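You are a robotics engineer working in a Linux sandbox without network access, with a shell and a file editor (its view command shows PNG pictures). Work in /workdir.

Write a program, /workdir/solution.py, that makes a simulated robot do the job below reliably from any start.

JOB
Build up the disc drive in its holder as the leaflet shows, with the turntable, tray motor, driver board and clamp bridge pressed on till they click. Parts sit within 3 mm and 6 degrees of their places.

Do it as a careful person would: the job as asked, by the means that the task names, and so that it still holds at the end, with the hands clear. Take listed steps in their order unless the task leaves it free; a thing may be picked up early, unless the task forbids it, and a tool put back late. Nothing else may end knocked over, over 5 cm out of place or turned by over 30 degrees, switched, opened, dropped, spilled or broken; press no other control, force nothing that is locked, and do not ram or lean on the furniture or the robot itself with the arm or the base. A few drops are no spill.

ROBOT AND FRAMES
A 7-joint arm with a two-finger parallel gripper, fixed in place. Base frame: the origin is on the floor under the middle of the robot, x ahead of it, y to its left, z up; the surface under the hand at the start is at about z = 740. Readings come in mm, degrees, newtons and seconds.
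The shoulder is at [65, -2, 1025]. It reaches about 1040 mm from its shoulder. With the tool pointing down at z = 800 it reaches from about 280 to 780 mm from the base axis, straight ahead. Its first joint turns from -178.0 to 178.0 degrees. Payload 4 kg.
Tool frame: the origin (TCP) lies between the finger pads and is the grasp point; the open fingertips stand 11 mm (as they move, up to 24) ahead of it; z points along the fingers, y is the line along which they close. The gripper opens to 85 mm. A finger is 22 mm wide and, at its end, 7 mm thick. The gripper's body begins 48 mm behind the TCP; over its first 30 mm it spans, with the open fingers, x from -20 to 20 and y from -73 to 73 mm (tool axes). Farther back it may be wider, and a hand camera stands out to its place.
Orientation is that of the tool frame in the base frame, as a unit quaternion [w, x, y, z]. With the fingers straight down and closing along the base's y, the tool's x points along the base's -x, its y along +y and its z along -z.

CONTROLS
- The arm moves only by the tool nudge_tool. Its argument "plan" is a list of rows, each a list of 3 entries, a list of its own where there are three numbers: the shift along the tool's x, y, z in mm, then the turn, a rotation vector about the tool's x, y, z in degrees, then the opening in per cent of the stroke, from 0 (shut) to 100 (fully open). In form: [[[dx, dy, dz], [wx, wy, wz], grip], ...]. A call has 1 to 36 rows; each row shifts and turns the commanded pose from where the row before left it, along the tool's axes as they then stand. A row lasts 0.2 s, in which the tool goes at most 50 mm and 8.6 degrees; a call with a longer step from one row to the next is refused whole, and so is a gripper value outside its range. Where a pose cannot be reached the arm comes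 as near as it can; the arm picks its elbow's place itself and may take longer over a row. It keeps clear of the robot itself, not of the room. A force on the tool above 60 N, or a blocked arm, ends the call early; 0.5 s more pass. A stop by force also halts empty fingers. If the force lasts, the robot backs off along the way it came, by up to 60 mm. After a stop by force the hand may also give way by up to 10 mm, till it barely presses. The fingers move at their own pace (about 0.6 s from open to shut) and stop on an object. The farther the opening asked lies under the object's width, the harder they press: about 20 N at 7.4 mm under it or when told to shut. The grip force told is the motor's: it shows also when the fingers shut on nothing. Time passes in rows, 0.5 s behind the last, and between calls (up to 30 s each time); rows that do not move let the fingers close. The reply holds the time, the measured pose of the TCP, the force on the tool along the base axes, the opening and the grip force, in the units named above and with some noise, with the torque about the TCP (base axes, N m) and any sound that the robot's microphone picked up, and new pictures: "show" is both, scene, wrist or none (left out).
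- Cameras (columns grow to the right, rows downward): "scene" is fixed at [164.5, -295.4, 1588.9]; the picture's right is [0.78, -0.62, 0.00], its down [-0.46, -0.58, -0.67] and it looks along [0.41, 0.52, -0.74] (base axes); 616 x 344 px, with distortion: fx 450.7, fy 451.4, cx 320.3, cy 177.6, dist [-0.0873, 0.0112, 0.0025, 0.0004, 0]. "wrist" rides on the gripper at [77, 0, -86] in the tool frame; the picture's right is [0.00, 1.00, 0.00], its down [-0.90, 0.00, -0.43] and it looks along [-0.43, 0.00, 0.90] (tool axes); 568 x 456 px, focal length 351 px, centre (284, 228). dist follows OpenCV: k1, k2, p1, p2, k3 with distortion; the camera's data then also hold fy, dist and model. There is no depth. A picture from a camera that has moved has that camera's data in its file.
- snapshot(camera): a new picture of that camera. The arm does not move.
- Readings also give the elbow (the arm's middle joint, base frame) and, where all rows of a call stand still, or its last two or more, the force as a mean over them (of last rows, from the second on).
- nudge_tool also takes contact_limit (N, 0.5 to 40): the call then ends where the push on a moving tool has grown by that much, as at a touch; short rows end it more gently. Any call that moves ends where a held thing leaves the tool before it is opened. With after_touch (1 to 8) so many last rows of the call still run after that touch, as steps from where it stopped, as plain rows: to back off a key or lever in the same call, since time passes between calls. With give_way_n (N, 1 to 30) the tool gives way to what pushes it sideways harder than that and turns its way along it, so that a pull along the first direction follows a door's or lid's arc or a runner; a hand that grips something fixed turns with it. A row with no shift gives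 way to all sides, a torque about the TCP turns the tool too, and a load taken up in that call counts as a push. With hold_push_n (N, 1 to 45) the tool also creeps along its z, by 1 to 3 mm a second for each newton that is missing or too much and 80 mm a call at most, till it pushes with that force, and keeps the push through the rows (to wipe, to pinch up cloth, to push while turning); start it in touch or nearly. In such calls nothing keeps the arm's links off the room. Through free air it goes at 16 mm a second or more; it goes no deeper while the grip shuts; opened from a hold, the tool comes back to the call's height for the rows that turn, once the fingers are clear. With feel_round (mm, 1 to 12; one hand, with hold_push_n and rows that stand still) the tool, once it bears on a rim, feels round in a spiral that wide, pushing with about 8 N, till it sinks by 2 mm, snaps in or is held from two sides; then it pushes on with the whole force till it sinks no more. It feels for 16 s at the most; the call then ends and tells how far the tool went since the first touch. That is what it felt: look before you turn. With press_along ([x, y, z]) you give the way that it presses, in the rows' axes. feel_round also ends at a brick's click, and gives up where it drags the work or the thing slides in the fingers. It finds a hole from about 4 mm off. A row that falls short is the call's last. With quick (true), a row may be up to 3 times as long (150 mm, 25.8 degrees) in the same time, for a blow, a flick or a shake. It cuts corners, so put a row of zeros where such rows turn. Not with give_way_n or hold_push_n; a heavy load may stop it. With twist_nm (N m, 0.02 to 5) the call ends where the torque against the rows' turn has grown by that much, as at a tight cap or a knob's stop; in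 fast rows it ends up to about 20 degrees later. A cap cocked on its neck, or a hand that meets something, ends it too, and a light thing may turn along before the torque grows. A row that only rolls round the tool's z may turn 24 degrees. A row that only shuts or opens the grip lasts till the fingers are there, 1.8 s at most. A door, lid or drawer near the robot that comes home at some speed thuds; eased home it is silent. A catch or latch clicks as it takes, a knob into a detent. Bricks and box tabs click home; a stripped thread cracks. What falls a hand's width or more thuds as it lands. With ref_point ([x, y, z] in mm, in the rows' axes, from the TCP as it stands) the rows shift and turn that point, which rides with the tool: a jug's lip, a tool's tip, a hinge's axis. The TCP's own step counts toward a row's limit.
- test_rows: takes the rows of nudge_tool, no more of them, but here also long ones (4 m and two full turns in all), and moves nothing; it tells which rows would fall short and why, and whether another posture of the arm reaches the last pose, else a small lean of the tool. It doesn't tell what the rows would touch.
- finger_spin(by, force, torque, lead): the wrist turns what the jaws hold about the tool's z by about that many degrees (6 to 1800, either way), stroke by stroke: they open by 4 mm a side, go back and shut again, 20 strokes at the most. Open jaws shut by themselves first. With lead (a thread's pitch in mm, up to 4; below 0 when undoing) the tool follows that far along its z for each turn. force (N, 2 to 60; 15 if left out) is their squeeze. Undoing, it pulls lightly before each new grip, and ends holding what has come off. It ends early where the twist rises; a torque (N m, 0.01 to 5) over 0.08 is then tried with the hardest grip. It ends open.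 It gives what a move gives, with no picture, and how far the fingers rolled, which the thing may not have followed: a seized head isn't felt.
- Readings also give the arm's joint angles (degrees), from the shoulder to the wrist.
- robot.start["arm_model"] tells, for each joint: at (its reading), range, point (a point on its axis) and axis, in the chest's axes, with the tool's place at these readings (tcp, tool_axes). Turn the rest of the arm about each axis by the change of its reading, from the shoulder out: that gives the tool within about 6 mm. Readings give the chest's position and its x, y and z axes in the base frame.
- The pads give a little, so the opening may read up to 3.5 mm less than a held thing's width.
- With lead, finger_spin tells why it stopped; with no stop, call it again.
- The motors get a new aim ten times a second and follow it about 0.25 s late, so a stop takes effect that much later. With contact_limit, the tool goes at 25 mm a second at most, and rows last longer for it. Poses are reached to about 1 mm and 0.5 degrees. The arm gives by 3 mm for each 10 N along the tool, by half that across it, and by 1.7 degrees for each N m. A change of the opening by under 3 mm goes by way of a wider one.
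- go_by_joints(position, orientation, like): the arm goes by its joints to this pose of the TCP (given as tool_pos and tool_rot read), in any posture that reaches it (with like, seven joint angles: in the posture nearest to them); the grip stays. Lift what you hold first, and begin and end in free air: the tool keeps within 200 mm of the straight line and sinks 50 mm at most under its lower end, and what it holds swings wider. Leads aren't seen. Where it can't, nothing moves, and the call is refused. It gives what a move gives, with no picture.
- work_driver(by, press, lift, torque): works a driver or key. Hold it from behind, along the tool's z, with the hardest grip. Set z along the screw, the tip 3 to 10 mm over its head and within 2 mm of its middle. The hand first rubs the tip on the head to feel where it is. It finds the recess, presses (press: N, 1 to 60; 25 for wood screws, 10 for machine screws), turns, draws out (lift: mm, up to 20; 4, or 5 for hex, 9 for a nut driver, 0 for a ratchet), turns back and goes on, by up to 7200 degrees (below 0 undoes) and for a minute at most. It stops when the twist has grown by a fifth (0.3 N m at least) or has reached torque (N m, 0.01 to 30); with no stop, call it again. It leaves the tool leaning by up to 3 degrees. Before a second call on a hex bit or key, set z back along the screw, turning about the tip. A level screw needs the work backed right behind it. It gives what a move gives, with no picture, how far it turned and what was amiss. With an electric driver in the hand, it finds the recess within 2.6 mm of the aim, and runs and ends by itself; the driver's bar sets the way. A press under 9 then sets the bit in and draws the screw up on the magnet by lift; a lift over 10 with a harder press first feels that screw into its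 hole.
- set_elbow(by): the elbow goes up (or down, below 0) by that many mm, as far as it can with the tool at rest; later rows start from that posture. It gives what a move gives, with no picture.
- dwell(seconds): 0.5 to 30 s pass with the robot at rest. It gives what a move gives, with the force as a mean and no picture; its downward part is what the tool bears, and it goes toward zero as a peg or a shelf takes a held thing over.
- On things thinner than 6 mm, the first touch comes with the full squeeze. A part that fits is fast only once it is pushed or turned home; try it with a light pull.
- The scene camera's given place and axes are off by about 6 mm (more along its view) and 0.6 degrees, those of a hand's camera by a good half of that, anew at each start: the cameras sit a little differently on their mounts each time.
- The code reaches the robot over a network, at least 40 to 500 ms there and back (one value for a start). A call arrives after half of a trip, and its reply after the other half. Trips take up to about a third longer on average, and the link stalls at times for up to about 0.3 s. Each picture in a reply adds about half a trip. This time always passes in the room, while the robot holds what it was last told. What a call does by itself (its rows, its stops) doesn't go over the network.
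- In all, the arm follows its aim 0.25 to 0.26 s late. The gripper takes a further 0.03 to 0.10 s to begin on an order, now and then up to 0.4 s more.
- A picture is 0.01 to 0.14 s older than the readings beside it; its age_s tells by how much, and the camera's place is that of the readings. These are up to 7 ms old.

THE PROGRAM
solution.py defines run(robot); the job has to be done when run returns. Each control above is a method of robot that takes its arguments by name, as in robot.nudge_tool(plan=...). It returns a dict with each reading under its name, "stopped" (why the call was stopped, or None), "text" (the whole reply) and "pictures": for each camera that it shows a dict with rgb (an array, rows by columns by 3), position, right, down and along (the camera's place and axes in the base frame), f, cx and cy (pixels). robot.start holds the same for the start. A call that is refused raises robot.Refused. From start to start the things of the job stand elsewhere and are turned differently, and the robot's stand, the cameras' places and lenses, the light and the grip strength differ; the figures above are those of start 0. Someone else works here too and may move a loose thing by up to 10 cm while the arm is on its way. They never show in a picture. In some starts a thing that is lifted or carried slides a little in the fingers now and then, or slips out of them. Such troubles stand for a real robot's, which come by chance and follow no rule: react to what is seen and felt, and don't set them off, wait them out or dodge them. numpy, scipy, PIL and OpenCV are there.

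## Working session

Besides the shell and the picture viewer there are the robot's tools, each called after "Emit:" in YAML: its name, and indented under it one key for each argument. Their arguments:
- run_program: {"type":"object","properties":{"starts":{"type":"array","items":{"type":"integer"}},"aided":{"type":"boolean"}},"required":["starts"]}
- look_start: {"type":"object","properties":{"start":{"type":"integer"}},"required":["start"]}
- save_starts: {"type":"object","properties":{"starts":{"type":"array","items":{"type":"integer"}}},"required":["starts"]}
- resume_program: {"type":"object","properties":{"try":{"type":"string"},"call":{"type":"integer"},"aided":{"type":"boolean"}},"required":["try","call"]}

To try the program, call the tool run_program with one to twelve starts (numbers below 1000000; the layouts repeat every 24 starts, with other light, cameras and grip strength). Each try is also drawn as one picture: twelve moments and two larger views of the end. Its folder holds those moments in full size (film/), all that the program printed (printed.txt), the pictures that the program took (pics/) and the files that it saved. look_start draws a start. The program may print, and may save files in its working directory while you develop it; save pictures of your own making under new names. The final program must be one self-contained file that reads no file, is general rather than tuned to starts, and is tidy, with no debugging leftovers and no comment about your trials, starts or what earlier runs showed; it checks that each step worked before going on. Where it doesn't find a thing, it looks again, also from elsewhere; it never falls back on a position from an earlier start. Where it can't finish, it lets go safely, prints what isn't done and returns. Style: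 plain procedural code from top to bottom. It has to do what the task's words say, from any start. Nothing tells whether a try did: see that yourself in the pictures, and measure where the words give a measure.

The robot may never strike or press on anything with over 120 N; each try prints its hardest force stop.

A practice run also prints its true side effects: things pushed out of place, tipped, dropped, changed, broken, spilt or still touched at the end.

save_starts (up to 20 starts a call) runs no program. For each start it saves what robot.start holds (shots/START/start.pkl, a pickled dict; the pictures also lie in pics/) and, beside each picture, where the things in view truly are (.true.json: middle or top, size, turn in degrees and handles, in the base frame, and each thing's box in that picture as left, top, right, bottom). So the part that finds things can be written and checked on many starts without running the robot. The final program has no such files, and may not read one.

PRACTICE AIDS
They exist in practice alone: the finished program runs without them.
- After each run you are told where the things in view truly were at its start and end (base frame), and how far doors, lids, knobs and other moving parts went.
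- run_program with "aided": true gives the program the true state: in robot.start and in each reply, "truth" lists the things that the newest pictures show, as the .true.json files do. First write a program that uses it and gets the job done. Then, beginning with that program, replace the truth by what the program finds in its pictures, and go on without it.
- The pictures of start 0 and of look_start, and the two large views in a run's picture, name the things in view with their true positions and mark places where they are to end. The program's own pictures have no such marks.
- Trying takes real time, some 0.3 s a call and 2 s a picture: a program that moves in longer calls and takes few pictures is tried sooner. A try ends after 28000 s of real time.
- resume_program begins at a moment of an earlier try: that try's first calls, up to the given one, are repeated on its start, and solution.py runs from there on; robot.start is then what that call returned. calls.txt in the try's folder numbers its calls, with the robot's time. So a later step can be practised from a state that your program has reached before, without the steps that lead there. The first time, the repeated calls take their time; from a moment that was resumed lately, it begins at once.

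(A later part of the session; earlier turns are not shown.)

```bash
cd /workdir && cat mk.sh && wc -l src/* && cat src/8_job.py
```

```text
#!/bin/bash
# with arguments: development build; without: the final program
if [ $# -gt 0 ]; then cat src/[0-9]*.py "$@" > solution.py
else cat src/[0-9]*.py | grep -v -E '^ *(say|keep)\(' | python -c "import sys; print(sys.stdin.read().rstrip())" > solution.py; fi
  183 src/1_geometry.py
  193 src/2_models.py
  204 src/3_fit.py
  433 src/4_find.py
  182 src/5_motion.py
  224 src/6_grip.py
  210 src/7_look.py
  356 src/8_job.py
 1985 total
# ---------------------------------------------------------------- handling the parts

def holds_part(grip):
    return max(grip.width - 5, 1.5) < state.reading['finger_gap'] < grip.width + 2.5


def check_held(grip):
    if not holds_part(grip):
        raise Mishap('the %s is not between the fingers' % grip.kind.name)


def let_go(spare=RELEASE_SPARE):
    """Opens the fingers a little and draws them up."""
    move(gap=state.reading['finger_gap'] + 2 * spare, rest=4)
    move(shifted(state.tool, UP * 30), shift=8, rest=1, picture=True)


def pad_axes(grip):
    """Axes between the pads: y is the closing line, and z points as nearly down as it can."""
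    y = state.tool[:3, 1]
    x = unit(np.cross(UP, y))
    return pose(apply(state.tool, grip.at), np.c_[x, y, np.cross(x, y)])


def fit_in_hand(grip, T, view, sideways):
    """Fits the held part to a view; it may be off by `sideways` along the pads, and by little else."""
    slack = (sideways, 0.3, 0.05, 0.3 + abs(grip.roll), 0.3, 0.5)
    fitted = fit(grip.kind.model, T, [view], (4, 3, 2, 1.5), slack, pad_axes(grip))
    keep('hand', grip=inv(state.tool) @ fitted, kind=grip.kind.name)
    say('in hand', state.reading['finger_gap'], edge_support(grip.kind.model, fitted, view)[0], (inv(pad_axes(grip)) @ fitted @ inv(state.tool @ grip.in_hand) @ pad_axes(grip))[:3, 3])
    grip.in_hand = inv(state.tool) @ fitted


def allow_for_slide(grip):
    """Looks whether the held part has slid down in the fingers, and by how much. It must not have turned as well."""
    thing, view, T = grip.kind, take_view(True), state.tool @ grip.in_hand
    along, across, down = pad_axes(grip)[:3, :3].T

    def likeness(T):
        return edge_support(thing.model, T, view)[0] * (colour_match(thing, T, view, ()) + 0.1)

    slides = [shifted(T, slide * down) for slide in np.arange(-1, 8.1, 0.5)]
    slid = max(slides, key=likeness)
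    if not grip.flat and likeness(slid) > 1.25 * max(map(likeness, slides[:5])):
        turns = [shifted(turned(thing, S, rot(*angle * across)), aside * along)
                 for S, angle, aside in product(slides[2::4], range(-40, 41, 10), np.arange(-3, 3.1, 1.5))]
        askew = max(turns, key=likeness)
        askew = fit(thing.model, askew, [view], (3, 2, 1.5), (2, 0.3, 2, 0.3, 10, 0.5), pad_axes(grip))
        say('NOTE slid', (slid - T)[:3, 3] @ down, likeness(askew) / likeness(slid))
        if likeness(askew) > 1.25 * likeness(slid) and thing is not DRIVER_BOARD:
            grip.in_hand = inv(state.tool) @ askew
            raise Mishap('the %s has turned in the fingers' % thing.name)
        T = slid
    fit_in_hand(grip, T, view, 0.05)


def check_unmoved(part):
    """Raises a mishap, once for each place, if the last picture does not show a part where it was seen."""
    seen = agreement(part.kind, part.T, [take_view()], state.covers)
    say('before grip', seen)
    keep('before', kind=part.kind.name, T=part.T)
    if seen < 0.2 * part.score and not any(norm(middle_of(part) - point) < 2 for point in state.doubted):
        state.doubted.append(middle_of(part))
        raise Mishap('the %s is no longer where it was seen' % part.kind.name)


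def way_back(part, grip):
    """The direction from which the hand comes to a part.

    At the deck, the pads have to pass between its blocks. Their very edges come in slantwise, into a corner.
    """
    x, y, z = grip.start[:3, :3].T
    if grip.flat:
        return unit(-z - x * 0.5 * np.sign(grip.at[0]) * (abs(grip.at[0]) > 8))
    up = part.T[:3, 2] if grip.kind is DECK else UP
    return unit(up - y * (up @ y))


def pick(part, grip):
    """Grips a part and lifts it. The fingertips advance as they shut."""
    T, back = grip.start, way_back(part, grip)
    travel(shifted(T, back * 26), gap=grip.width + 2 * grip.spare, rest=2, picture=True)
    check_unmoved(part)
    state.failed_grips.append(T)
    move(shifted(T, back * 16), shift=10)
    settle(shifted(T, back * 16))
    advance = (fingertip(grip.width) - fingertip(state.gap)) * grip.flat
    touched = not move(shifted(T, -back * (4 / back[2] + advance) * grip.flat), shift=4, contact_limit=3)
    say('down', touched, state.tool[:3, 3] - T[:3, 3])
    if touched and grip.flat and state.tool[2, 3] < T[2, 3] + 3:
        press(4, 1)
    if (state.tool[:3, 3] - T[:3, 3]) @ back + advance > 2.2:
        move(shifted(state.tool, back * 25), shift=8)
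        raise Mishap('the fingers met something on the way down')
    move(shifted(state.tool, back * advance), gap=0, rest=4, picture=True)
    say('shut', state.reading['finger_gap'], state.reading['force'])
    check_held(grip)
    grip.in_hand[:3, 3] += [1, 0, 1] * apply(inv(state.tool), T[:3, 3])
    fit_in_hand(grip, state.tool @ grip.in_hand, take_view(True), 0.05 if grip.flat else 0.7)
    move(shifted(state.tool, UP * 30), shift=6)
    check_held(grip)
    state.failed_grips.pop()


def carry(grip, over):
    """Takes the held part to over where it is to end: low and slowly, so that it does not tumble if it slips."""
    goal = shifted(grip.end @ inv(grip.in_hand), UP * over)
    points = np.vstack([apply(grip.in_hand, grip.kind.model.points), hand_points(grip.width, grip.width)])
    hanging = max(-(points @ T[2, :3]).min() for T in (state.tool, goal))
    travel(goal, CARRY_CLEARANCE + hanging, shift=20, rest=1, picture=True)
    check_held(grip)
    allow_for_slide(grip)


def set_down(grip):
    """Sets the held part down outside the drive and lets go."""
    carry(grip, 18)
    T = grip.end @ inv(grip.in_hand)
    move(shifted(T, -UP * 4), shift=3, contact_limit=3)
    say('aside', state.tool[:3, 3] - T[:3, 3])
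    let_go(6)


def give_up_hold():
    """Lowers whatever is still held until it rests, and lets go."""
    if state.gap == 0 and state.reading['finger_gap'] > 1.5:
        move(shifted(state.tool, UP * (state.table_z - state.tool[2, 3])), shift=5, contact_limit=3)
    let_go()


def drag(plan):
    """Draws a part along under the shut fingertips."""
    travel(shifted(plan.start, UP * 25), gap=0, rest=3)
    move(shifted(plan.start, UP * 10), shift=6)
    settle(shifted(plan.start, UP * 10))
    if not move(shifted(plan.start, -UP * 4), shift=3, contact_limit=3) and state.tool[2, 3] < plan.start[2, 3] + 3:
        press(4, 1)
        move(shifted(state.tool, plan.way), shift=4, contact_limit=10)
    say('dragged', (state.tool - plan.start)[:3, 3], plan.way, state.reading['force'])
    move(shifted(state.tool, UP * 30), shift=6)
    state.failed_grips.append(plan.start)


def clicked():
    """Whether the last sound was that of a catch taking."""
    return state.sounds[-1:] == ['snap']


def near_enough(step):
    """How far over its seat a part may seem to be when it has found its way in."""
    return 1.7 if step.kind is ROD else 2.7


def insert(step, grip):
    """Lowers the held part into its seat, feeling for the way in; gives how far it stays over the seat."""
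    T = grip.end @ inv(grip.in_hand)
    move(shifted(T, UP * (step.entry + 2)), shift=5)
    settle(shifted(T, UP * (step.entry + 2)))
    state.sounds.append('start')
    move(shifted(T, -UP * 3), shift=3, contact_limit=4)
    say('lowered', state.tool[:3, 3] - T[:3, 3], state.reading['force'])
    for force, enough, options in ((6, 1.2, {}), (8, near_enough(step), {'feel_round': 3})):
        check_held(grip)
        if clicked() or state.tool[2, 3] - T[2, 3] < (2.5 if step.clicks else enough):
            break
        press(force, 2, **options)
        say('pushed', force, state.tool[:3, 3] - T[:3, 3], state.reading['force'])
    if norm(state.reading['force']) > 7:
        press(3, 2)
    return 0.0 if clicked() else state.tool[2, 3] - T[2, 3]


def build_in(step, grip):
    """Carries the held part to its seat, puts it in and lets go; gives how far it stayed over the seat.

    After a miss it tries anew. A part that is stuck on its pin is not pulled: the frame would come with it.
    Nothing guides the sled along its rods, so its place is trimmed before it is let go.
    """
    for _ in range(3):
        carry(grip, step.entry + 14)
        left = insert(step, grip)
        centred = norm((state.tool @ grip.in_hand - grip.end)[:2, 3]) < 2.8
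        if left < near_enough(step) or left < step.entry - 4 and centred:
            if step.kind is SLED:
                settle(shifted(grip.end @ inv(grip.in_hand), UP * (left + 0.5)))
                say('trimmed', (state.tool @ grip.in_hand - grip.end)[:3, 3])
            let_go()
            return left
        move(shifted(state.tool, UP * (step.entry + 6)), shift=4)
    raise Mishap('the %s would not go in' % step.kind.name)


def press_home(step, left=0.0):
    """Presses on a part with the fingertips, harder each time, until it clicks or is down. They straddle a pin."""
    seat, gap = seat_of(step), 6 * (step.entry > 12)
    top = np.r_[apply(seat, step.kind.holds[0].at)[:2], apply(seat, step.kind.model.corners)[:, 2].max()]
    turns = [tool_turn(heading(state.frame.T[:3, 0]) + psi, pitch) for psi in (0, 180, 90, 270) for pitch in (0, 8, 16)]
    obstacles = widened(state.ground.heights)
    T = min((pose(top + UP - R[:, 2] * fingertip(gap), R) for R in turns),
            key=lambda T: stance_cost(T, obstacles, gap, 0, np.inf) + 5 * norm(T[:2, 2]))
    travel(shifted(T, UP * (left + 20)), gap=gap, rest=3)
    move(shifted(T, UP * (left + 6)), shift=5)
    settle(shifted(T, UP * (left + 6)))
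    state.sounds.append('start')
    for force in (5, 10, 20):
        move(shifted(T, -UP * 18), shift=2, contact_limit=force)
        say('pressed', force, state.tool[:3, 3] - T[:3, 3])
        if clicked() if step.clicks else state.tool[2, 3] < T[2, 3]:
            break
    move(shifted(T, UP * 30), shift=6, rest=1, picture=True)


def is_in_seat(step, T):
    """Whether a part in this pose sits well within what the job allows."""
    thing, seat = step.kind, seat_of(step)
    off = apply(T, thing.model.middle) - apply(seat, thing.model.middle)
    turns = range(0, 360, 2) if thing.turns is ROUND else thing.turns
    aligned = any(is_near(A @ pose(R=rot(z=turn)), seat, np.inf, 5) for A in both_ways(thing, T) for turn in turns)
    return aligned and norm(off * [1, 1, 0.7]) < (2.0 if thing is SLED else 2.5)


def rod_ends_show(seat, views):
    """Whether a bright rod's end shows in each of the two black blocks of a seat."""
    across = np.arange(-4.5, 4.6, 0.5)
    for end in ((2, 3, 4), (56, 57, 58)):
        points = apply(seat, [[(x, 0, z) for z in end] for x in across]) + 1.8 * UP
        lights = [shades(sample(image_of(view), project(view, points)))[..., 2].mean(1) for view in views]
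        if all(light[7:12].max() - max(light[:5].min(), light[-5:].min()) < 0.7 for light in lights):
            return False
    return True


def looks_seated(step):
    """Looks at the part just let go from two sides, and says whether it lies in its seat."""
    thing, seat = step.kind, seat_of(step)
    middle, views = apply(seat, thing.model.middle), [take_view()]
    keep('released', kind=thing.name, T=seat)
    psi = split_turn(state.tool)[0]
    poses = [camera_at(middle, 170, psi + side, pitch) for pitch in (8, 20, -8) for side in (70, -70)]
    views.append(view_from(min(poses, key=lambda T: (grazes(T), not reachable(T), abs(last_joint(T)) > 100))))
    keep('seat', kind=thing.name, T=seat)
    if thing is ROD:
        say('seated', rod_ends_show(seat, views))
        return rod_ends_show(seat, views)
    T = fit_near(thing, seat, views)
    support = np.mean([edge_support(thing.model, T, view, state.covers)[0] for view in views])
    say('seated', support, agreement(thing, T, views, state.covers), (apply(T, thing.model.middle) - middle) @ state.frame.T[:3, :3], rotvec(T[:3, :3] @ seat[:3, :3].T))
    return support > 0.4 and is_in_seat(step, T)


def make_sure(step, left):
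    """Checks a part that has been put in, and presses it home if it stands high or has not clicked."""
    seated = looks_seated(step)
    if (step.clicks and not clicked()) if seated else left > 1.7:
        press_home(step, left)
        seated = looks_seated(step)
    if not seated:
        raise Mishap('the %s is not seen in its seat' % step.kind.name)
    if step.clicks and not clicked():
        raise Mishap('the %s did not click' % step.kind.name)


def recover(part, grip):
    """After a mishap: puts down whatever is still held. Gives the point near which the part should be."""
    if grip and state.gap == 0:
        move(rest=3)
        if holds_part(grip):
            spot = end_aside(grip.kind, grip.width, inv(grip.in_hand), widened(state.ground.heights))[1]
            grip.end = part.T if spot is None or grip.kind is DRIVER_BOARD else spot
            with suppress(Mishap):
                set_down(grip)
    point = np.r_[apply(state.tool, UP * fingertip(state.gap))[:2], state.table_z + 8]
    give_up_hold()
    return point


def install(step):
    """Does one step of the leaflet, and goes at it anew after a mishap."""
    hint, state.failed_grips, state.doubted, state.mishaps = None, [], [], 0
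    state.frame_views = view_frame() if step.kind in ON_DECK else []
    if state.frame_views:
        measure_deck(state.frame_views)
    for _ in range(12):
        part = grip = None
        try:
            if step.kind is ROD and state.mishaps and in_frame(hint[:2]) and looks_seated(step):
                return
            straighten_arm()
            part = locate(step.kind, hint)
            if not step.clicks and is_in_seat(step, part.T):
                return
            grip = choose_grip(step.kind, part, seat_of(step))
            if grip is None:
                raise Trouble('the %s cannot be reached' % step.kind.name)
            freeing = plan_drag(part) if grip.cost > CRAMPED else None
            if freeing and freeing.cost < grip.cost - CRAMPED / 2:
                say('NOTE drag', step.kind.name, middle_of(part), grip.cost, freeing.cost)
                drag(freeing)
                hint = middle_of(part) + freeing.way * 0.7
                continue
            say(step.kind.name, part.score, middle_of(part), 'tilt', tilt_of(part.kind, part.T), 'cost', grip.cost, grip.to_seat, grip.width, grip.spare, grip.roll, split_turn(grip.start), split_turn(grip.end @ inv(grip.in_hand)))
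            straighten_arm()
            pick(part, grip)
            if not grip.to_seat:
                set_down(grip)
                hint = state.free_spot
                continue
            return make_sure(step, build_in(step, grip))
        except Mishap as mishap:
            say('MISHAP', mishap)
            print('Trying again:', mishap)
            state.mishaps += 1
            hint = recover(part, grip)
    raise Trouble('the %s could not be put in' % step.kind.name)


def secure_catches(done):
    """Presses once more on the parts that have clicked in before and can still be got at."""
    covered = any(step.kind is BRIDGE for step in done)
    for step in done[:-1]:
        if step.clicks and not (covered and step.kind is TURNTABLE):
            press_home(step)


def begin(robot):
    state.robot, state.gap, state.table_z, state.deck_shift = robot, STROKE, 740.0, np.zeros(3)
    state.sounds, state.placed, state.offsets, state.leaflet = [], [], [], []
    note(robot.start)
    map_table()
    say('frame', state.frame.T[:3, 3], heading(state.frame.T[:3, 0]), len(state.boards), 'spot', state.free_spot)


def steps_left():
    return STEPS[len(state.placed):]


def run(robot):
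    try:
        begin(robot)
        for step in steps_left():
            state.sounds = []
            install(step)
            state.placed.append(Record(kind=step.kind, T=seat_of(step)))
            state.covers.append(state.placed[-1])
            add_to_ground(state.placed[-1])
            if state.sounds.count('snap') - state.sounds.count('pop') < step.clicks:
                secure_catches(STEPS[:len(state.placed)])
        print('The drive is built up.')
    except (Trouble, Mishap, robot.Refused) as trouble:
        say('TROUBLE', trouble)
        print('Stopped, because %s. Not built in: %s.'
              % (trouble, ', '.join(step.kind.name for step in steps_left()) or 'nothing'))
    give_up_hold()
    move(at_travel_height(state.tool))
```

```bash
cd /workdir && cat src/6_grip.py && cat src/5_motion.py
```

```text
# ---------------------------------------------------------------- choosing a grip

COLLISION_COST, MARGIN_COSTS = 50.0, {0: 12.0, 1: 2.0, 2: 0.6, 3: 0.25, 6: 0.1}
PITCHES = (0, *(a * p for p in (8, 16, 25, 35, 45, 55, 65, 75, 85, 95, 105, 125, 145, 164, 179) for a in (1, -1)))
ROLLS = (0, 5, -5, 9, -9, 13, -13, 17, -17)
RELEASE_SPARE, SPARE_COSTS = 2.5, {6: 0, 3: 0.8, 1.6: 5}
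CRAMPED, DRAG_LENGTH = 40.0, 25.0


def widened(heights):
    """Layers of obstacles, as heights over the table: what is known to stand fast, then the given
    heights grown sideways by each of the margins."""
    layers = np.empty((*heights.shape, 1 + len(MARGIN_COSTS)), np.float16)
    layers[..., 0] = state.ground.heights - 1.5 - state.table_z
    for k, margin in enumerate(MARGIN_COSTS, 1):
        kernel = cv2.getStructuringElement(cv2.MORPH_ELLIPSE, (2 * margin + 1,) * 2)
        layers[..., k] = cv2.dilate(heights, kernel) - state.table_z
    return layers


def crowding(obstacles, points):
    """The cost of having points near or inside the obstacles."""
    inside = np.clip((on_grid(state.ground, obstacles, points) - (points[:, 2:] - state.table_z)) / 2, 0, 1)
    return np.sqrt(inside.sum(0)) @ [COLLISION_COST, *MARGIN_COSTS.values()]


def unknown_heights(part, views):
    """The height map, with all that the views show round a part and that is neither table nor board."""
    ground, middle = state.ground, apply(part.T, part.kind.model.middle)
    first = np.maximum(np.round(middle[:2] - 140 - ground.low).astype(int), 0)
    window = np.s_[first[1]:first[1] + 280, first[0]:first[0] + 280]
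    grid = Record(low=ground.xy[window][0, 0], cell=ground.cell, xy=ground.xy[window])
    floors = np.full(grid.xy.shape[:2], 'table')
    for fixture in state.boards:
        floors[from_above(fixture.kind.model, fixture.T, grid)[0] > 0] = fixture.kind.colour
    taken = np.zeros(floors.shape, bool)
    for floor, z in (('table', 3), ('grey', 11), ('black', 11)):
        strange, seen = np.ones(floors.shape), np.zeros(floors.shape)
        for view in views:
            clear = onto_grid(view, np.float32(without(view.clear, view, part, 3)), grid, state.table_z + z) > 0.99
            match = onto_grid(view, colour_map(view, floor), grid, state.table_z + z)
            strange, seen = np.where(clear, np.minimum(strange, 1 - match), strange), seen + clear
        level = ground.most[window] < state.table_z + z
        taken |= (floors == floor) & level & (strange > 0.7) & (seen > 0)
    taken = cv2.morphologyEx(np.uint8(taken), cv2.MORPH_OPEN, np.ones((2, 2)))
    wide = cv2.morphologyEx(taken, cv2.MORPH_CLOSE, np.ones((3, 3)))
    wide = cv2.morphologyEx(wide, cv2.MORPH_OPEN, np.ones((45, 45)))
    heights = ground.heights.copy()
    heights[window] = np.maximum(heights[window] + 20.0 * taken, (state.table_z + 60.0) * wide)
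    return heights


def both_ways(thing, T):
    """Poses that look the same as T, but for a turn about the thing's z."""
    if thing.turns is ROUND:
        level = unit(np.cross(UP, T[:3, 2])) if angle_between(T[:3, 2], UP) > 1 else T[:3, 1]
        T = T @ pose(R=rot(z=heading(level @ T[:3, :3]) - 90))
    return [T, T @ pose(2 * thing.model.middle, rot(y=180))][:2 if thing.reversible else 1]


def toward_corner(pitch):
    """How far off their middle pitched pads grip: they use their lower corners."""
    return np.clip(-0.2 * wrap(2 * pitch), -6, 6)


def tool_on(hold, depth, pitch, roll, aside, angle):
    """The tool's pose in the frame of the thing that it grips."""
    R = tool_turn(angle, hold.pitch + pitch, hold.roll + roll)
    depth -= (PAD_WIDTH / 2 - abs(toward_corner(pitch))) * abs(np.sin(np.radians(2 * pitch))) / 2
    return pose(hold.at - R @ [toward_corner(pitch) + aside, 0, fingertip(hold.width) - depth], R)


def manners(thing, seat):
    """All ways to set the pads on a thing, the best first: cost, number of the hold, depth, pitch, roll, aside.

    A thing that is held by its two ends cannot be seated.
    """
    rolls = ROLLS[:1 if thing.turns is ROUND else None if seat is None else 5 if thing is DRIVER_BOARD else 3]
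    found = []
    for number, hold in enumerate(thing.holds):
        if hold.roll and seat is not None:
            continue
        for (rank, depth), pitch, roll, aside in product(enumerate(hold.depths), PITCHES, rolls, hold.asides):
            too_shallow = rank > 1 and abs(pitch) > 30 and not hold.pitch
            if not too_shallow and not (hold.roll and pitch) and abs(toward_corner(pitch) + aside) <= max(hold.asides):
                cost = (0.01 if seat is None else 0.09) * abs(pitch) + 0.6 * abs(roll) + 0.4 * abs(aside)
                found.append((cost + 2.5 * number + 0.5 * rank, number, depth, pitch, roll, aside))
    return sorted(found)


@lru_cache(None)
def meets_own_part(name, number, *manner):
    """Whether the pads would strike other places of the thing that they are to grip."""
    thing = next(s.kind for s in STEPS if s.kind.name == name)
    hold = thing.holds[number]
    G = tool_on(hold, *manner)
    points = apply(G, pad_points(hold.width + 12, hold.width + 5) + [0, 0, 0.3])
    points = np.vstack([points, apply(G, [(x, y, fingertip(hold.width)) for x in (-11, 0, 11)
                                          for y in (-hold.width / 2 - 3, hold.width / 2 + 3)])])
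    return (cast(thing.model, points, -G[:3, 2]) < np.inf).any()


def stance_cost(T, obstacles, width, spare, limit):
    """The cost of having the tool here with `spare` between each pad and the thing; inf from the limit on."""
    lean = np.degrees(np.arccos(np.clip(-T[2, 2], -1, 1)))
    cost = 0.01 * lean + 6 * abs(T[2, 1]) + 0.002 * abs(wrap(heading(T[:3, 0]) - heading(T[:3, 3])))
    if lean < 60 and cost < limit and norm(wrist_of(T)) < REACH:
        cost += crowding(obstacles, apply(T, hand_points(width + 2 * spare, width)))
        if cost < limit and all(map(reachable, (T, shifted(T, UP * 35), at_travel_height(T)))):
            return cost
    return np.inf


def ends_at_seat(thing, hold, tools, seat, obstacles, limit):
    """For each way to have the tool on a thing: the cost of seating it, and its pose there."""
    ends = sorted(((stance_cost(T @ G, obstacles, hold.width, RELEASE_SPARE, limit), angle, T)
                   for T in both_ways(thing, seat) for angle, G in tools.items()), key=lambda end: end[0])
    best = {}
    for angle, G in tools.items():
        cost, other, T = next(end for end in ends if (end[1] - angle) % 360 in thing.turns)
        best[angle] = cost, T @ tools[other] @ inv(G)
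    return best


def tilt_of(thing, T):
    """How far a thing is tilted from the way it should rest."""
    tilt = angle_between(T[:3, 2], UP)
    return abs(90 - tilt) if thing is ROD else min(tilt, 180 - tilt) if thing.reversible else tilt


def tilt_cost(thing, tilt):
    """The cost of letting go of a tilted thing: small as long as it will fall onto its base."""
    points = thing.model.points
    base = points[points[:, 2] < 0.1, :2].max(0).min()
    steady = 20 if thing is ROD else heading((thing.model.middle[2], base))
    return np.interp(tilt, (0, steady - 15, steady - 2, steady + 2, 180), (0, 2, 5, 13, 26))


def end_aside(thing, width, G, obstacles):
    """The cost of setting a gripped thing down on the free spot, as level as can be, and its pose there."""
    best, hand = (np.inf, None), hand_points(width + 2 * RELEASE_SPARE, width)
    for pitch, turn in product(PITCHES[:13], (0, 80, -80)):
        tool = pose(R=tool_turn(heading(state.free_spot - SHOULDER) + turn, pitch))
        T = tool @ inv(G)
        cost = tilt_cost(thing, tilt_of(thing, T)) + 0.01 * abs(pitch) + 0.005 * abs(turn)
        if cost < best[0]:
            bottom = apply(T, thing.model.points)[:, 2].min()
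            drop = max(bottom + 0.5 - apply(tool, hand)[:, 2].min(), 0)
            T = shifted(T, state.free_spot - [*apply(T, thing.model.middle)[:2], bottom - drop])
            cost += 0.5 * drop + crowding(obstacles, apply(T @ G, hand))
            if cost < best[0] and reachable(T @ G) and reachable(at_travel_height(T @ G)):
                best = cost, T
    return best


def plan_grip(thing, place, obstacles, seat=None, limit=np.inf):
    """The cheapest way to grip a thing and bring it to a seat, or else to the free spot; None from the limit on."""
    best, fixed, starts = None, widened(state.ground.heights), both_ways(thing, place)
    for own, number, *manner in manners(thing, seat):
        if own >= limit:
            break
        hold = thing.holds[number]
        tools = {angle: tool_on(hold, *manner, angle) for angle in hold.angles
                 if not meets_own_part(thing.name, number, *manner, 0 if thing.turns is ROUND else angle)}
        if not any((T @ G)[2, 2] < -0.5 and norm(wrist_of(T @ G)) < REACH for T in starts for G in tools.values()):
            continue
        if seat is not None:
            ends = ends_at_seat(thing, hold, tools, seat, fixed, limit - own)
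        elif thing.turns is ROUND:
            cost, T = end_aside(thing, hold.width, tools[0], fixed)
            ends = {angle: (cost, T if T is None else T @ pose(R=rot(z=-angle))) for angle in tools}
        else:
            ends = {angle: end_aside(thing, hold.width, G, fixed) for angle, G in tools.items()}
        for (angle, G), T, (spare, extra) in product(tools.items(), starts, SPARE_COSTS.items()):
            failures = sum(is_near(T @ G, failed, 8, 25) for failed in state.failed_grips)
            cost = own + extra + ends[angle][0] + 4 * failures
            if cost < limit:
                cost += (1 + failures) * stance_cost(shifted(T @ G, UP * 0.8 * hold.flat), obstacles,
                                                     hold.width, spare, limit - cost)
            if cost < limit:
                limit = cost
                best = Record(cost=cost, kind=thing, width=hold.width, flat=hold.flat, spare=spare, roll=manner[2],
                              start=T @ G, in_hand=inv(G), at=apply(inv(G), hold.at), end=ends[angle][1],
                              to_seat=seat is not None)
    return best


def choose_grip(thing, part, seat):
    """A part goes straight to its seat if it can be gripped well for that; else it is first set down level."""
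    obstacles = widened(unknown_heights(part, part.views))
    direct = plan_grip(thing, part.T, obstacles, seat)
    if direct and thing is DRIVER_BOARD:
        return direct
    awkward = thing.step < 2 and thing is not ROD and tilt_of(thing, part.T) > 9
    direct_cost = direct.cost + 8 * awkward if direct else np.inf
    if direct_cost < 7:
        return direct
    level = levelled(thing, pose(state.free_spot, rot(z=heading(state.free_spot - SHOULDER)) @ thing.lying))
    later = plan_grip(thing, level, widened(state.ground.heights), seat)
    return plan_grip(thing, part.T, obstacles, limit=direct_cost - 3 - (later.cost if later else 0)) or direct


def plan_drag(part):
    """The cheapest way to set the shut fingertips on top of a part and draw it into the open."""
    obstacles, points = widened(unknown_heights(part, part.views)), apply(part.T, part.kind.model.points)
    top = points[points[:, 2] > points[:, 2].max() - 0.7].mean(0)

    def hand_cost(T):
        tried = sum(is_near(T, failed, 8, 25) for failed in state.failed_grips)
        return stance_cost(T, obstacles, 0, 0, np.inf) + 0.1 * norm(apply(T, UP * fingertip(0)) - top) + 8 * tried

    tools = [pose(top - R @ [x, y, fingertip(0)], R) for x, y in product((0, 8, -8), (0, 4, -4))
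             for R in (tool_turn(psi, pitch) for psi in range(0, 360, 20) for pitch in (0, 8, 16))]
    tools = sorted(tools, key=hand_cost)[:20]
    plans = []
    for angle in range(0, 360, 20):
        way = DRAG_LENGTH * rot(z=angle)[:, 0]
        rubbing = np.mean([crowding(obstacles, points[::4] + UP + t * way) for t in (0.3, 0.6, 1, 1.4)])
        for T in tools:
            passing = max(stance_cost(shifted(T, t * way), obstacles, 0, 0, np.inf) for t in (0.3, 0.6, 1))
            plans.append(Record(cost=hand_cost(T) + passing + rubbing, start=T, way=way))
    return min(plans, key=lambda plan: plan.cost)


# ---------------------------------------------------------------- moving the arm

SHOULDER = np.array([65.0, 0.0, 1025.0])
UPPER_ARM, FOREARM, HAND, REACH = 421.0, 314.0, 310.0, 723.0
ROW_SHIFT, ROW_TURN, ROWS_PER_CALL = 48.0, 8.3, 36
TRAVEL_HEIGHT, CARRY_CLEARANCE = 115.0, 62.0


class Mishap(Exception):
    """Something did not go as planned; the step can be tried again."""


class Trouble(Exception):
    """A step cannot be done."""


def tool_turn(psi, pitch=0.0, roll=0.0):
    """The tool pointing down with its camera side at heading psi; pitch lifts the camera side."""
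    return rot(z=psi) @ rot(y=-pitch) @ rot(x=roll) @ DOWNWARD


def split_turn(T):
    """A tool pose's heading, and its lean from straight down as a rotation vector."""
    lean = turn_onto(-UP, T[:3, 2])
    return heading(rot(*-lean) @ T[:3, 0]), lean


def wrist_of(T):
    return T[:3, 3] - HAND * T[:3, 2] - SHOULDER


def last_joint(T):
    """About the angle of the last joint at a tool pose."""
    return wrap(split_turn(T)[0] - heading(wrist_of(T)))


def reachable(T):
    """Whether the arm reaches a tool pose with its elbow up and room to spare in its joints."""
    wrist = wrist_of(T)
    far = norm(wrist)
    if not 275 < far < REACH + 1 or np.hypot(*wrist[:2]) < 130 or abs(last_joint(T)) > 150:
        return False
    ahead = (far ** 2 + UPPER_ARM ** 2 - FOREARM ** 2) / (2 * far)
    elbow = unit(wrist) * ahead + unit(UP - wrist * wrist[2] / far ** 2) * np.sqrt(UPPER_ARM ** 2 - ahead ** 2)
    return angle_between(wrist - elbow, T[:3, 2]) < 108


def note(reading):
    w, x, y, z = reading['tool_rot']
    state.reading = reading
    state.sounds += re.findall('snap|pop', ' '.join(re.findall('^heard.*', reading['text'], re.M)))
    state.tool = pose(reading['tool_pos'], Rotation.from_quat([x, y, z, w]).as_matrix())


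def poses_between(start, goal, shift):
    """Row by row from one pose to another, the way round that keeps the last joint within its range."""
    (psi, lean), (_, goal_lean) = split_turn(start), split_turn(goal)
    turn = last_joint(goal) - last_joint(start) + wrap(heading(wrist_of(goal)) - heading(wrist_of(start)))
    way = goal[:3, 3] - start[:3, 3]
    n = int(np.ceil(max(1, norm(way) / shift, 1.1 * np.hypot(turn, norm(goal_lean - lean)) / ROW_TURN)))
    return [pose(start[:3, 3] + t * way, rot(*lean + t * (goal_lean - lean)) @ tool_turn(psi + t * turn))
            for t in np.arange(1, n + 1) / n]


def move(*goals, gap=None, shift=ROW_SHIFT, rest=0, picture=False, **options):
    """Takes the tool through poses in straight lines. Gives False if a touch or the arm's reach ends it early."""
    state.gap = state.gap if gap is None else float(np.clip(gap, 0, STROKE))
    poses = [state.tool]
    for goal in goals:
        if goal is goals[-1] or not is_near(poses[-1], goal, 0.1, 0.1):
            poses += poses_between(poses[-1], goal, shift)
    poses += [poses[-1]] * rest
    steps = [inv(a) @ b for a, b in zip(poses, poses[1:])]
    rows = [[s[:3, 3].tolist(), rotvec(s[:3, :3]).tolist(), 100 * state.gap / STROKE] for s in steps]
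    for first in range(0, len(rows), ROWS_PER_CALL):
        if picture and first + ROWS_PER_CALL >= len(rows):
            options['show'] = 'wrist'
        note(state.robot.nudge_tool(plan=rows[first:first + ROWS_PER_CALL], **options))
        if state.reading['stopped'] or 'out of reach' in state.reading['text']:
            return False
    return True


def at_travel_height(T, height=TRAVEL_HEIGHT):
    """The pose over T at which the hand clears all things, drawn in as far as the arm's reach needs."""
    T = shifted(T, UP * max(state.table_z + height - T[2, 3], 0))
    wrist = wrist_of(T)
    return shifted(T, -unit(wrist * [1, 1, 0]) * max(norm(wrist[:2]) - np.sqrt(REACH ** 2 - wrist[2] ** 2), 0))


def drawn_in(T, radius):
    """A pose brought to within a radius of the robot's axis."""
    return shifted(T, T[:3, 3] * [1, 1, 0] * min(radius / norm(T[:2, 3]) - 1, 0))


def move_by_joints(goal):
    """Goes to a pose high over the table in the upright posture, whatever the posture before."""
    x, y, z, w = Rotation.from_matrix(goal[:3, :3]).as_quat()
    with suppress(state.robot.Refused):
        note(state.robot.go_by_joints(position=goal[:3, 3].tolist(), orientation=[w, x, y, z],
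                                      like=[heading(wrist_of(goal)), 10, 0, 100, 0, 50, last_joint(goal)]))


def straighten_arm(stuck=False):
    """Turning the tool swings the elbow aside and may flip the wrist; this sets the arm upright again."""
    if abs(state.reading['joint angles'][2]) > 20:
        note(state.robot.set_elbow(by=200))
    swivel, _, twist, bend = state.reading['joint angles'][2:6]
    if stuck or abs(swivel) > 50 or abs(twist) > 60 and bend < -15:
        say('NOTE by joints', state.reading['joint angles'])
        high = at_travel_height(state.tool, 220)
        move(high, drawn_in(high, 540))
        psi = heading(high[:3, 3] - SHOULDER)
        move_by_joints(pose(SHOULDER + rot(z=psi) @ [430, 0, -50], tool_turn(psi)))


def grazes(T):
    """How many points of the open hand come close to the leaflet or a wall."""
    points = apply(T, hand_points(STROKE, STROKE))
    return np.sum(points[:, 2] < on_grid(state.ground, state.ground.tall, points))


def route_to(goal, height):
    """The way across at the travelling height; it keeps nearer to the robot where something tall is in the way."""
    start, end = at_travel_height(state.tool, height), at_travel_height(goal, height)
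    routes = [[start, drawn_in(start, radius), drawn_in(end, radius), end] for radius in (2000, 720, 640, 560)]
    return min(routes, key=lambda route: sum(grazes(T) for a, b in zip(route, route[1:])
                                             for T in poses_between(a, b, ROW_SHIFT)[:-1]))


def travel(goal, height=TRAVEL_HEIGHT, **options):
    """Up to the travelling height, across, and down to a pose."""
    for attempt in range(3):
        if move(*route_to(goal, height), goal, **options):
            return
        if state.reading['stopped']:
            break
        straighten_arm(stuck=attempt == 1)
    raise Mishap('a move ended early (%s)' % (state.reading['stopped'] or 'out of reach'))


def settle(goal):
    """Corrects the pose until the reading is close to it."""
    for share in (0.9, 0.6, 0.5):
        if not is_near(state.tool, goal, 0.45, 0.5):
            error = inv(state.tool) @ goal
            move(state.tool @ pose(share * error[:3, 3], rot(*share * rotvec(error[:3, :3]))), rest=1)


def press(force, seconds, **options):
    """Presses straight down with a force."""
    move(rest=round(5 * seconds), hold_push_n=force, press_along=(-state.tool[2, :3]).tolist(), **options)


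def take_view(holding=False):
    """The hand camera's picture from the last move. Its given place is set against the tool's reading."""
    picture = state.reading['pictures']['wrist']
    state.offsets.append(picture['position'] - apply(state.tool, CAMERA_IN_TOOL[:3, 3]))
    state.offset = np.mean(state.offsets, 0)
    return make_view(picture, state.reading['finger_gap'], holding)


def view_from(T):
    travel(T, gap=STROKE, rest=1, picture=True)
    return take_view()


def camera_at(target, height, psi, pitch, aside=(0, 0)):
    """The tool pose that has the camera `height` over a point and looking at it, but moved aside."""
    camera = pose(R=tool_turn(psi, pitch) @ CAMERA_IN_TOOL[:3, :3])
    sight = camera[:3, :3] @ [0, -0.2, 1]
    camera[:3, 3] = target + sight * height / sight[2] + rot(z=psi)[:, :2] @ aside
    return camera @ inv(CAMERA_IN_TOOL)


def camera_over(target, height, aside=(0, 0)):
    """Likewise, from as straight above as the arm and the room allow; None if they do not."""
    poses = [camera_at(target, height, heading(target - SHOULDER), pitch, aside)
             for pitch in (25, 15, 33, 5, 41, -5, -15, 49)]
    return next((T for T in poses if reachable(T) and not grazes(T)), None)
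```

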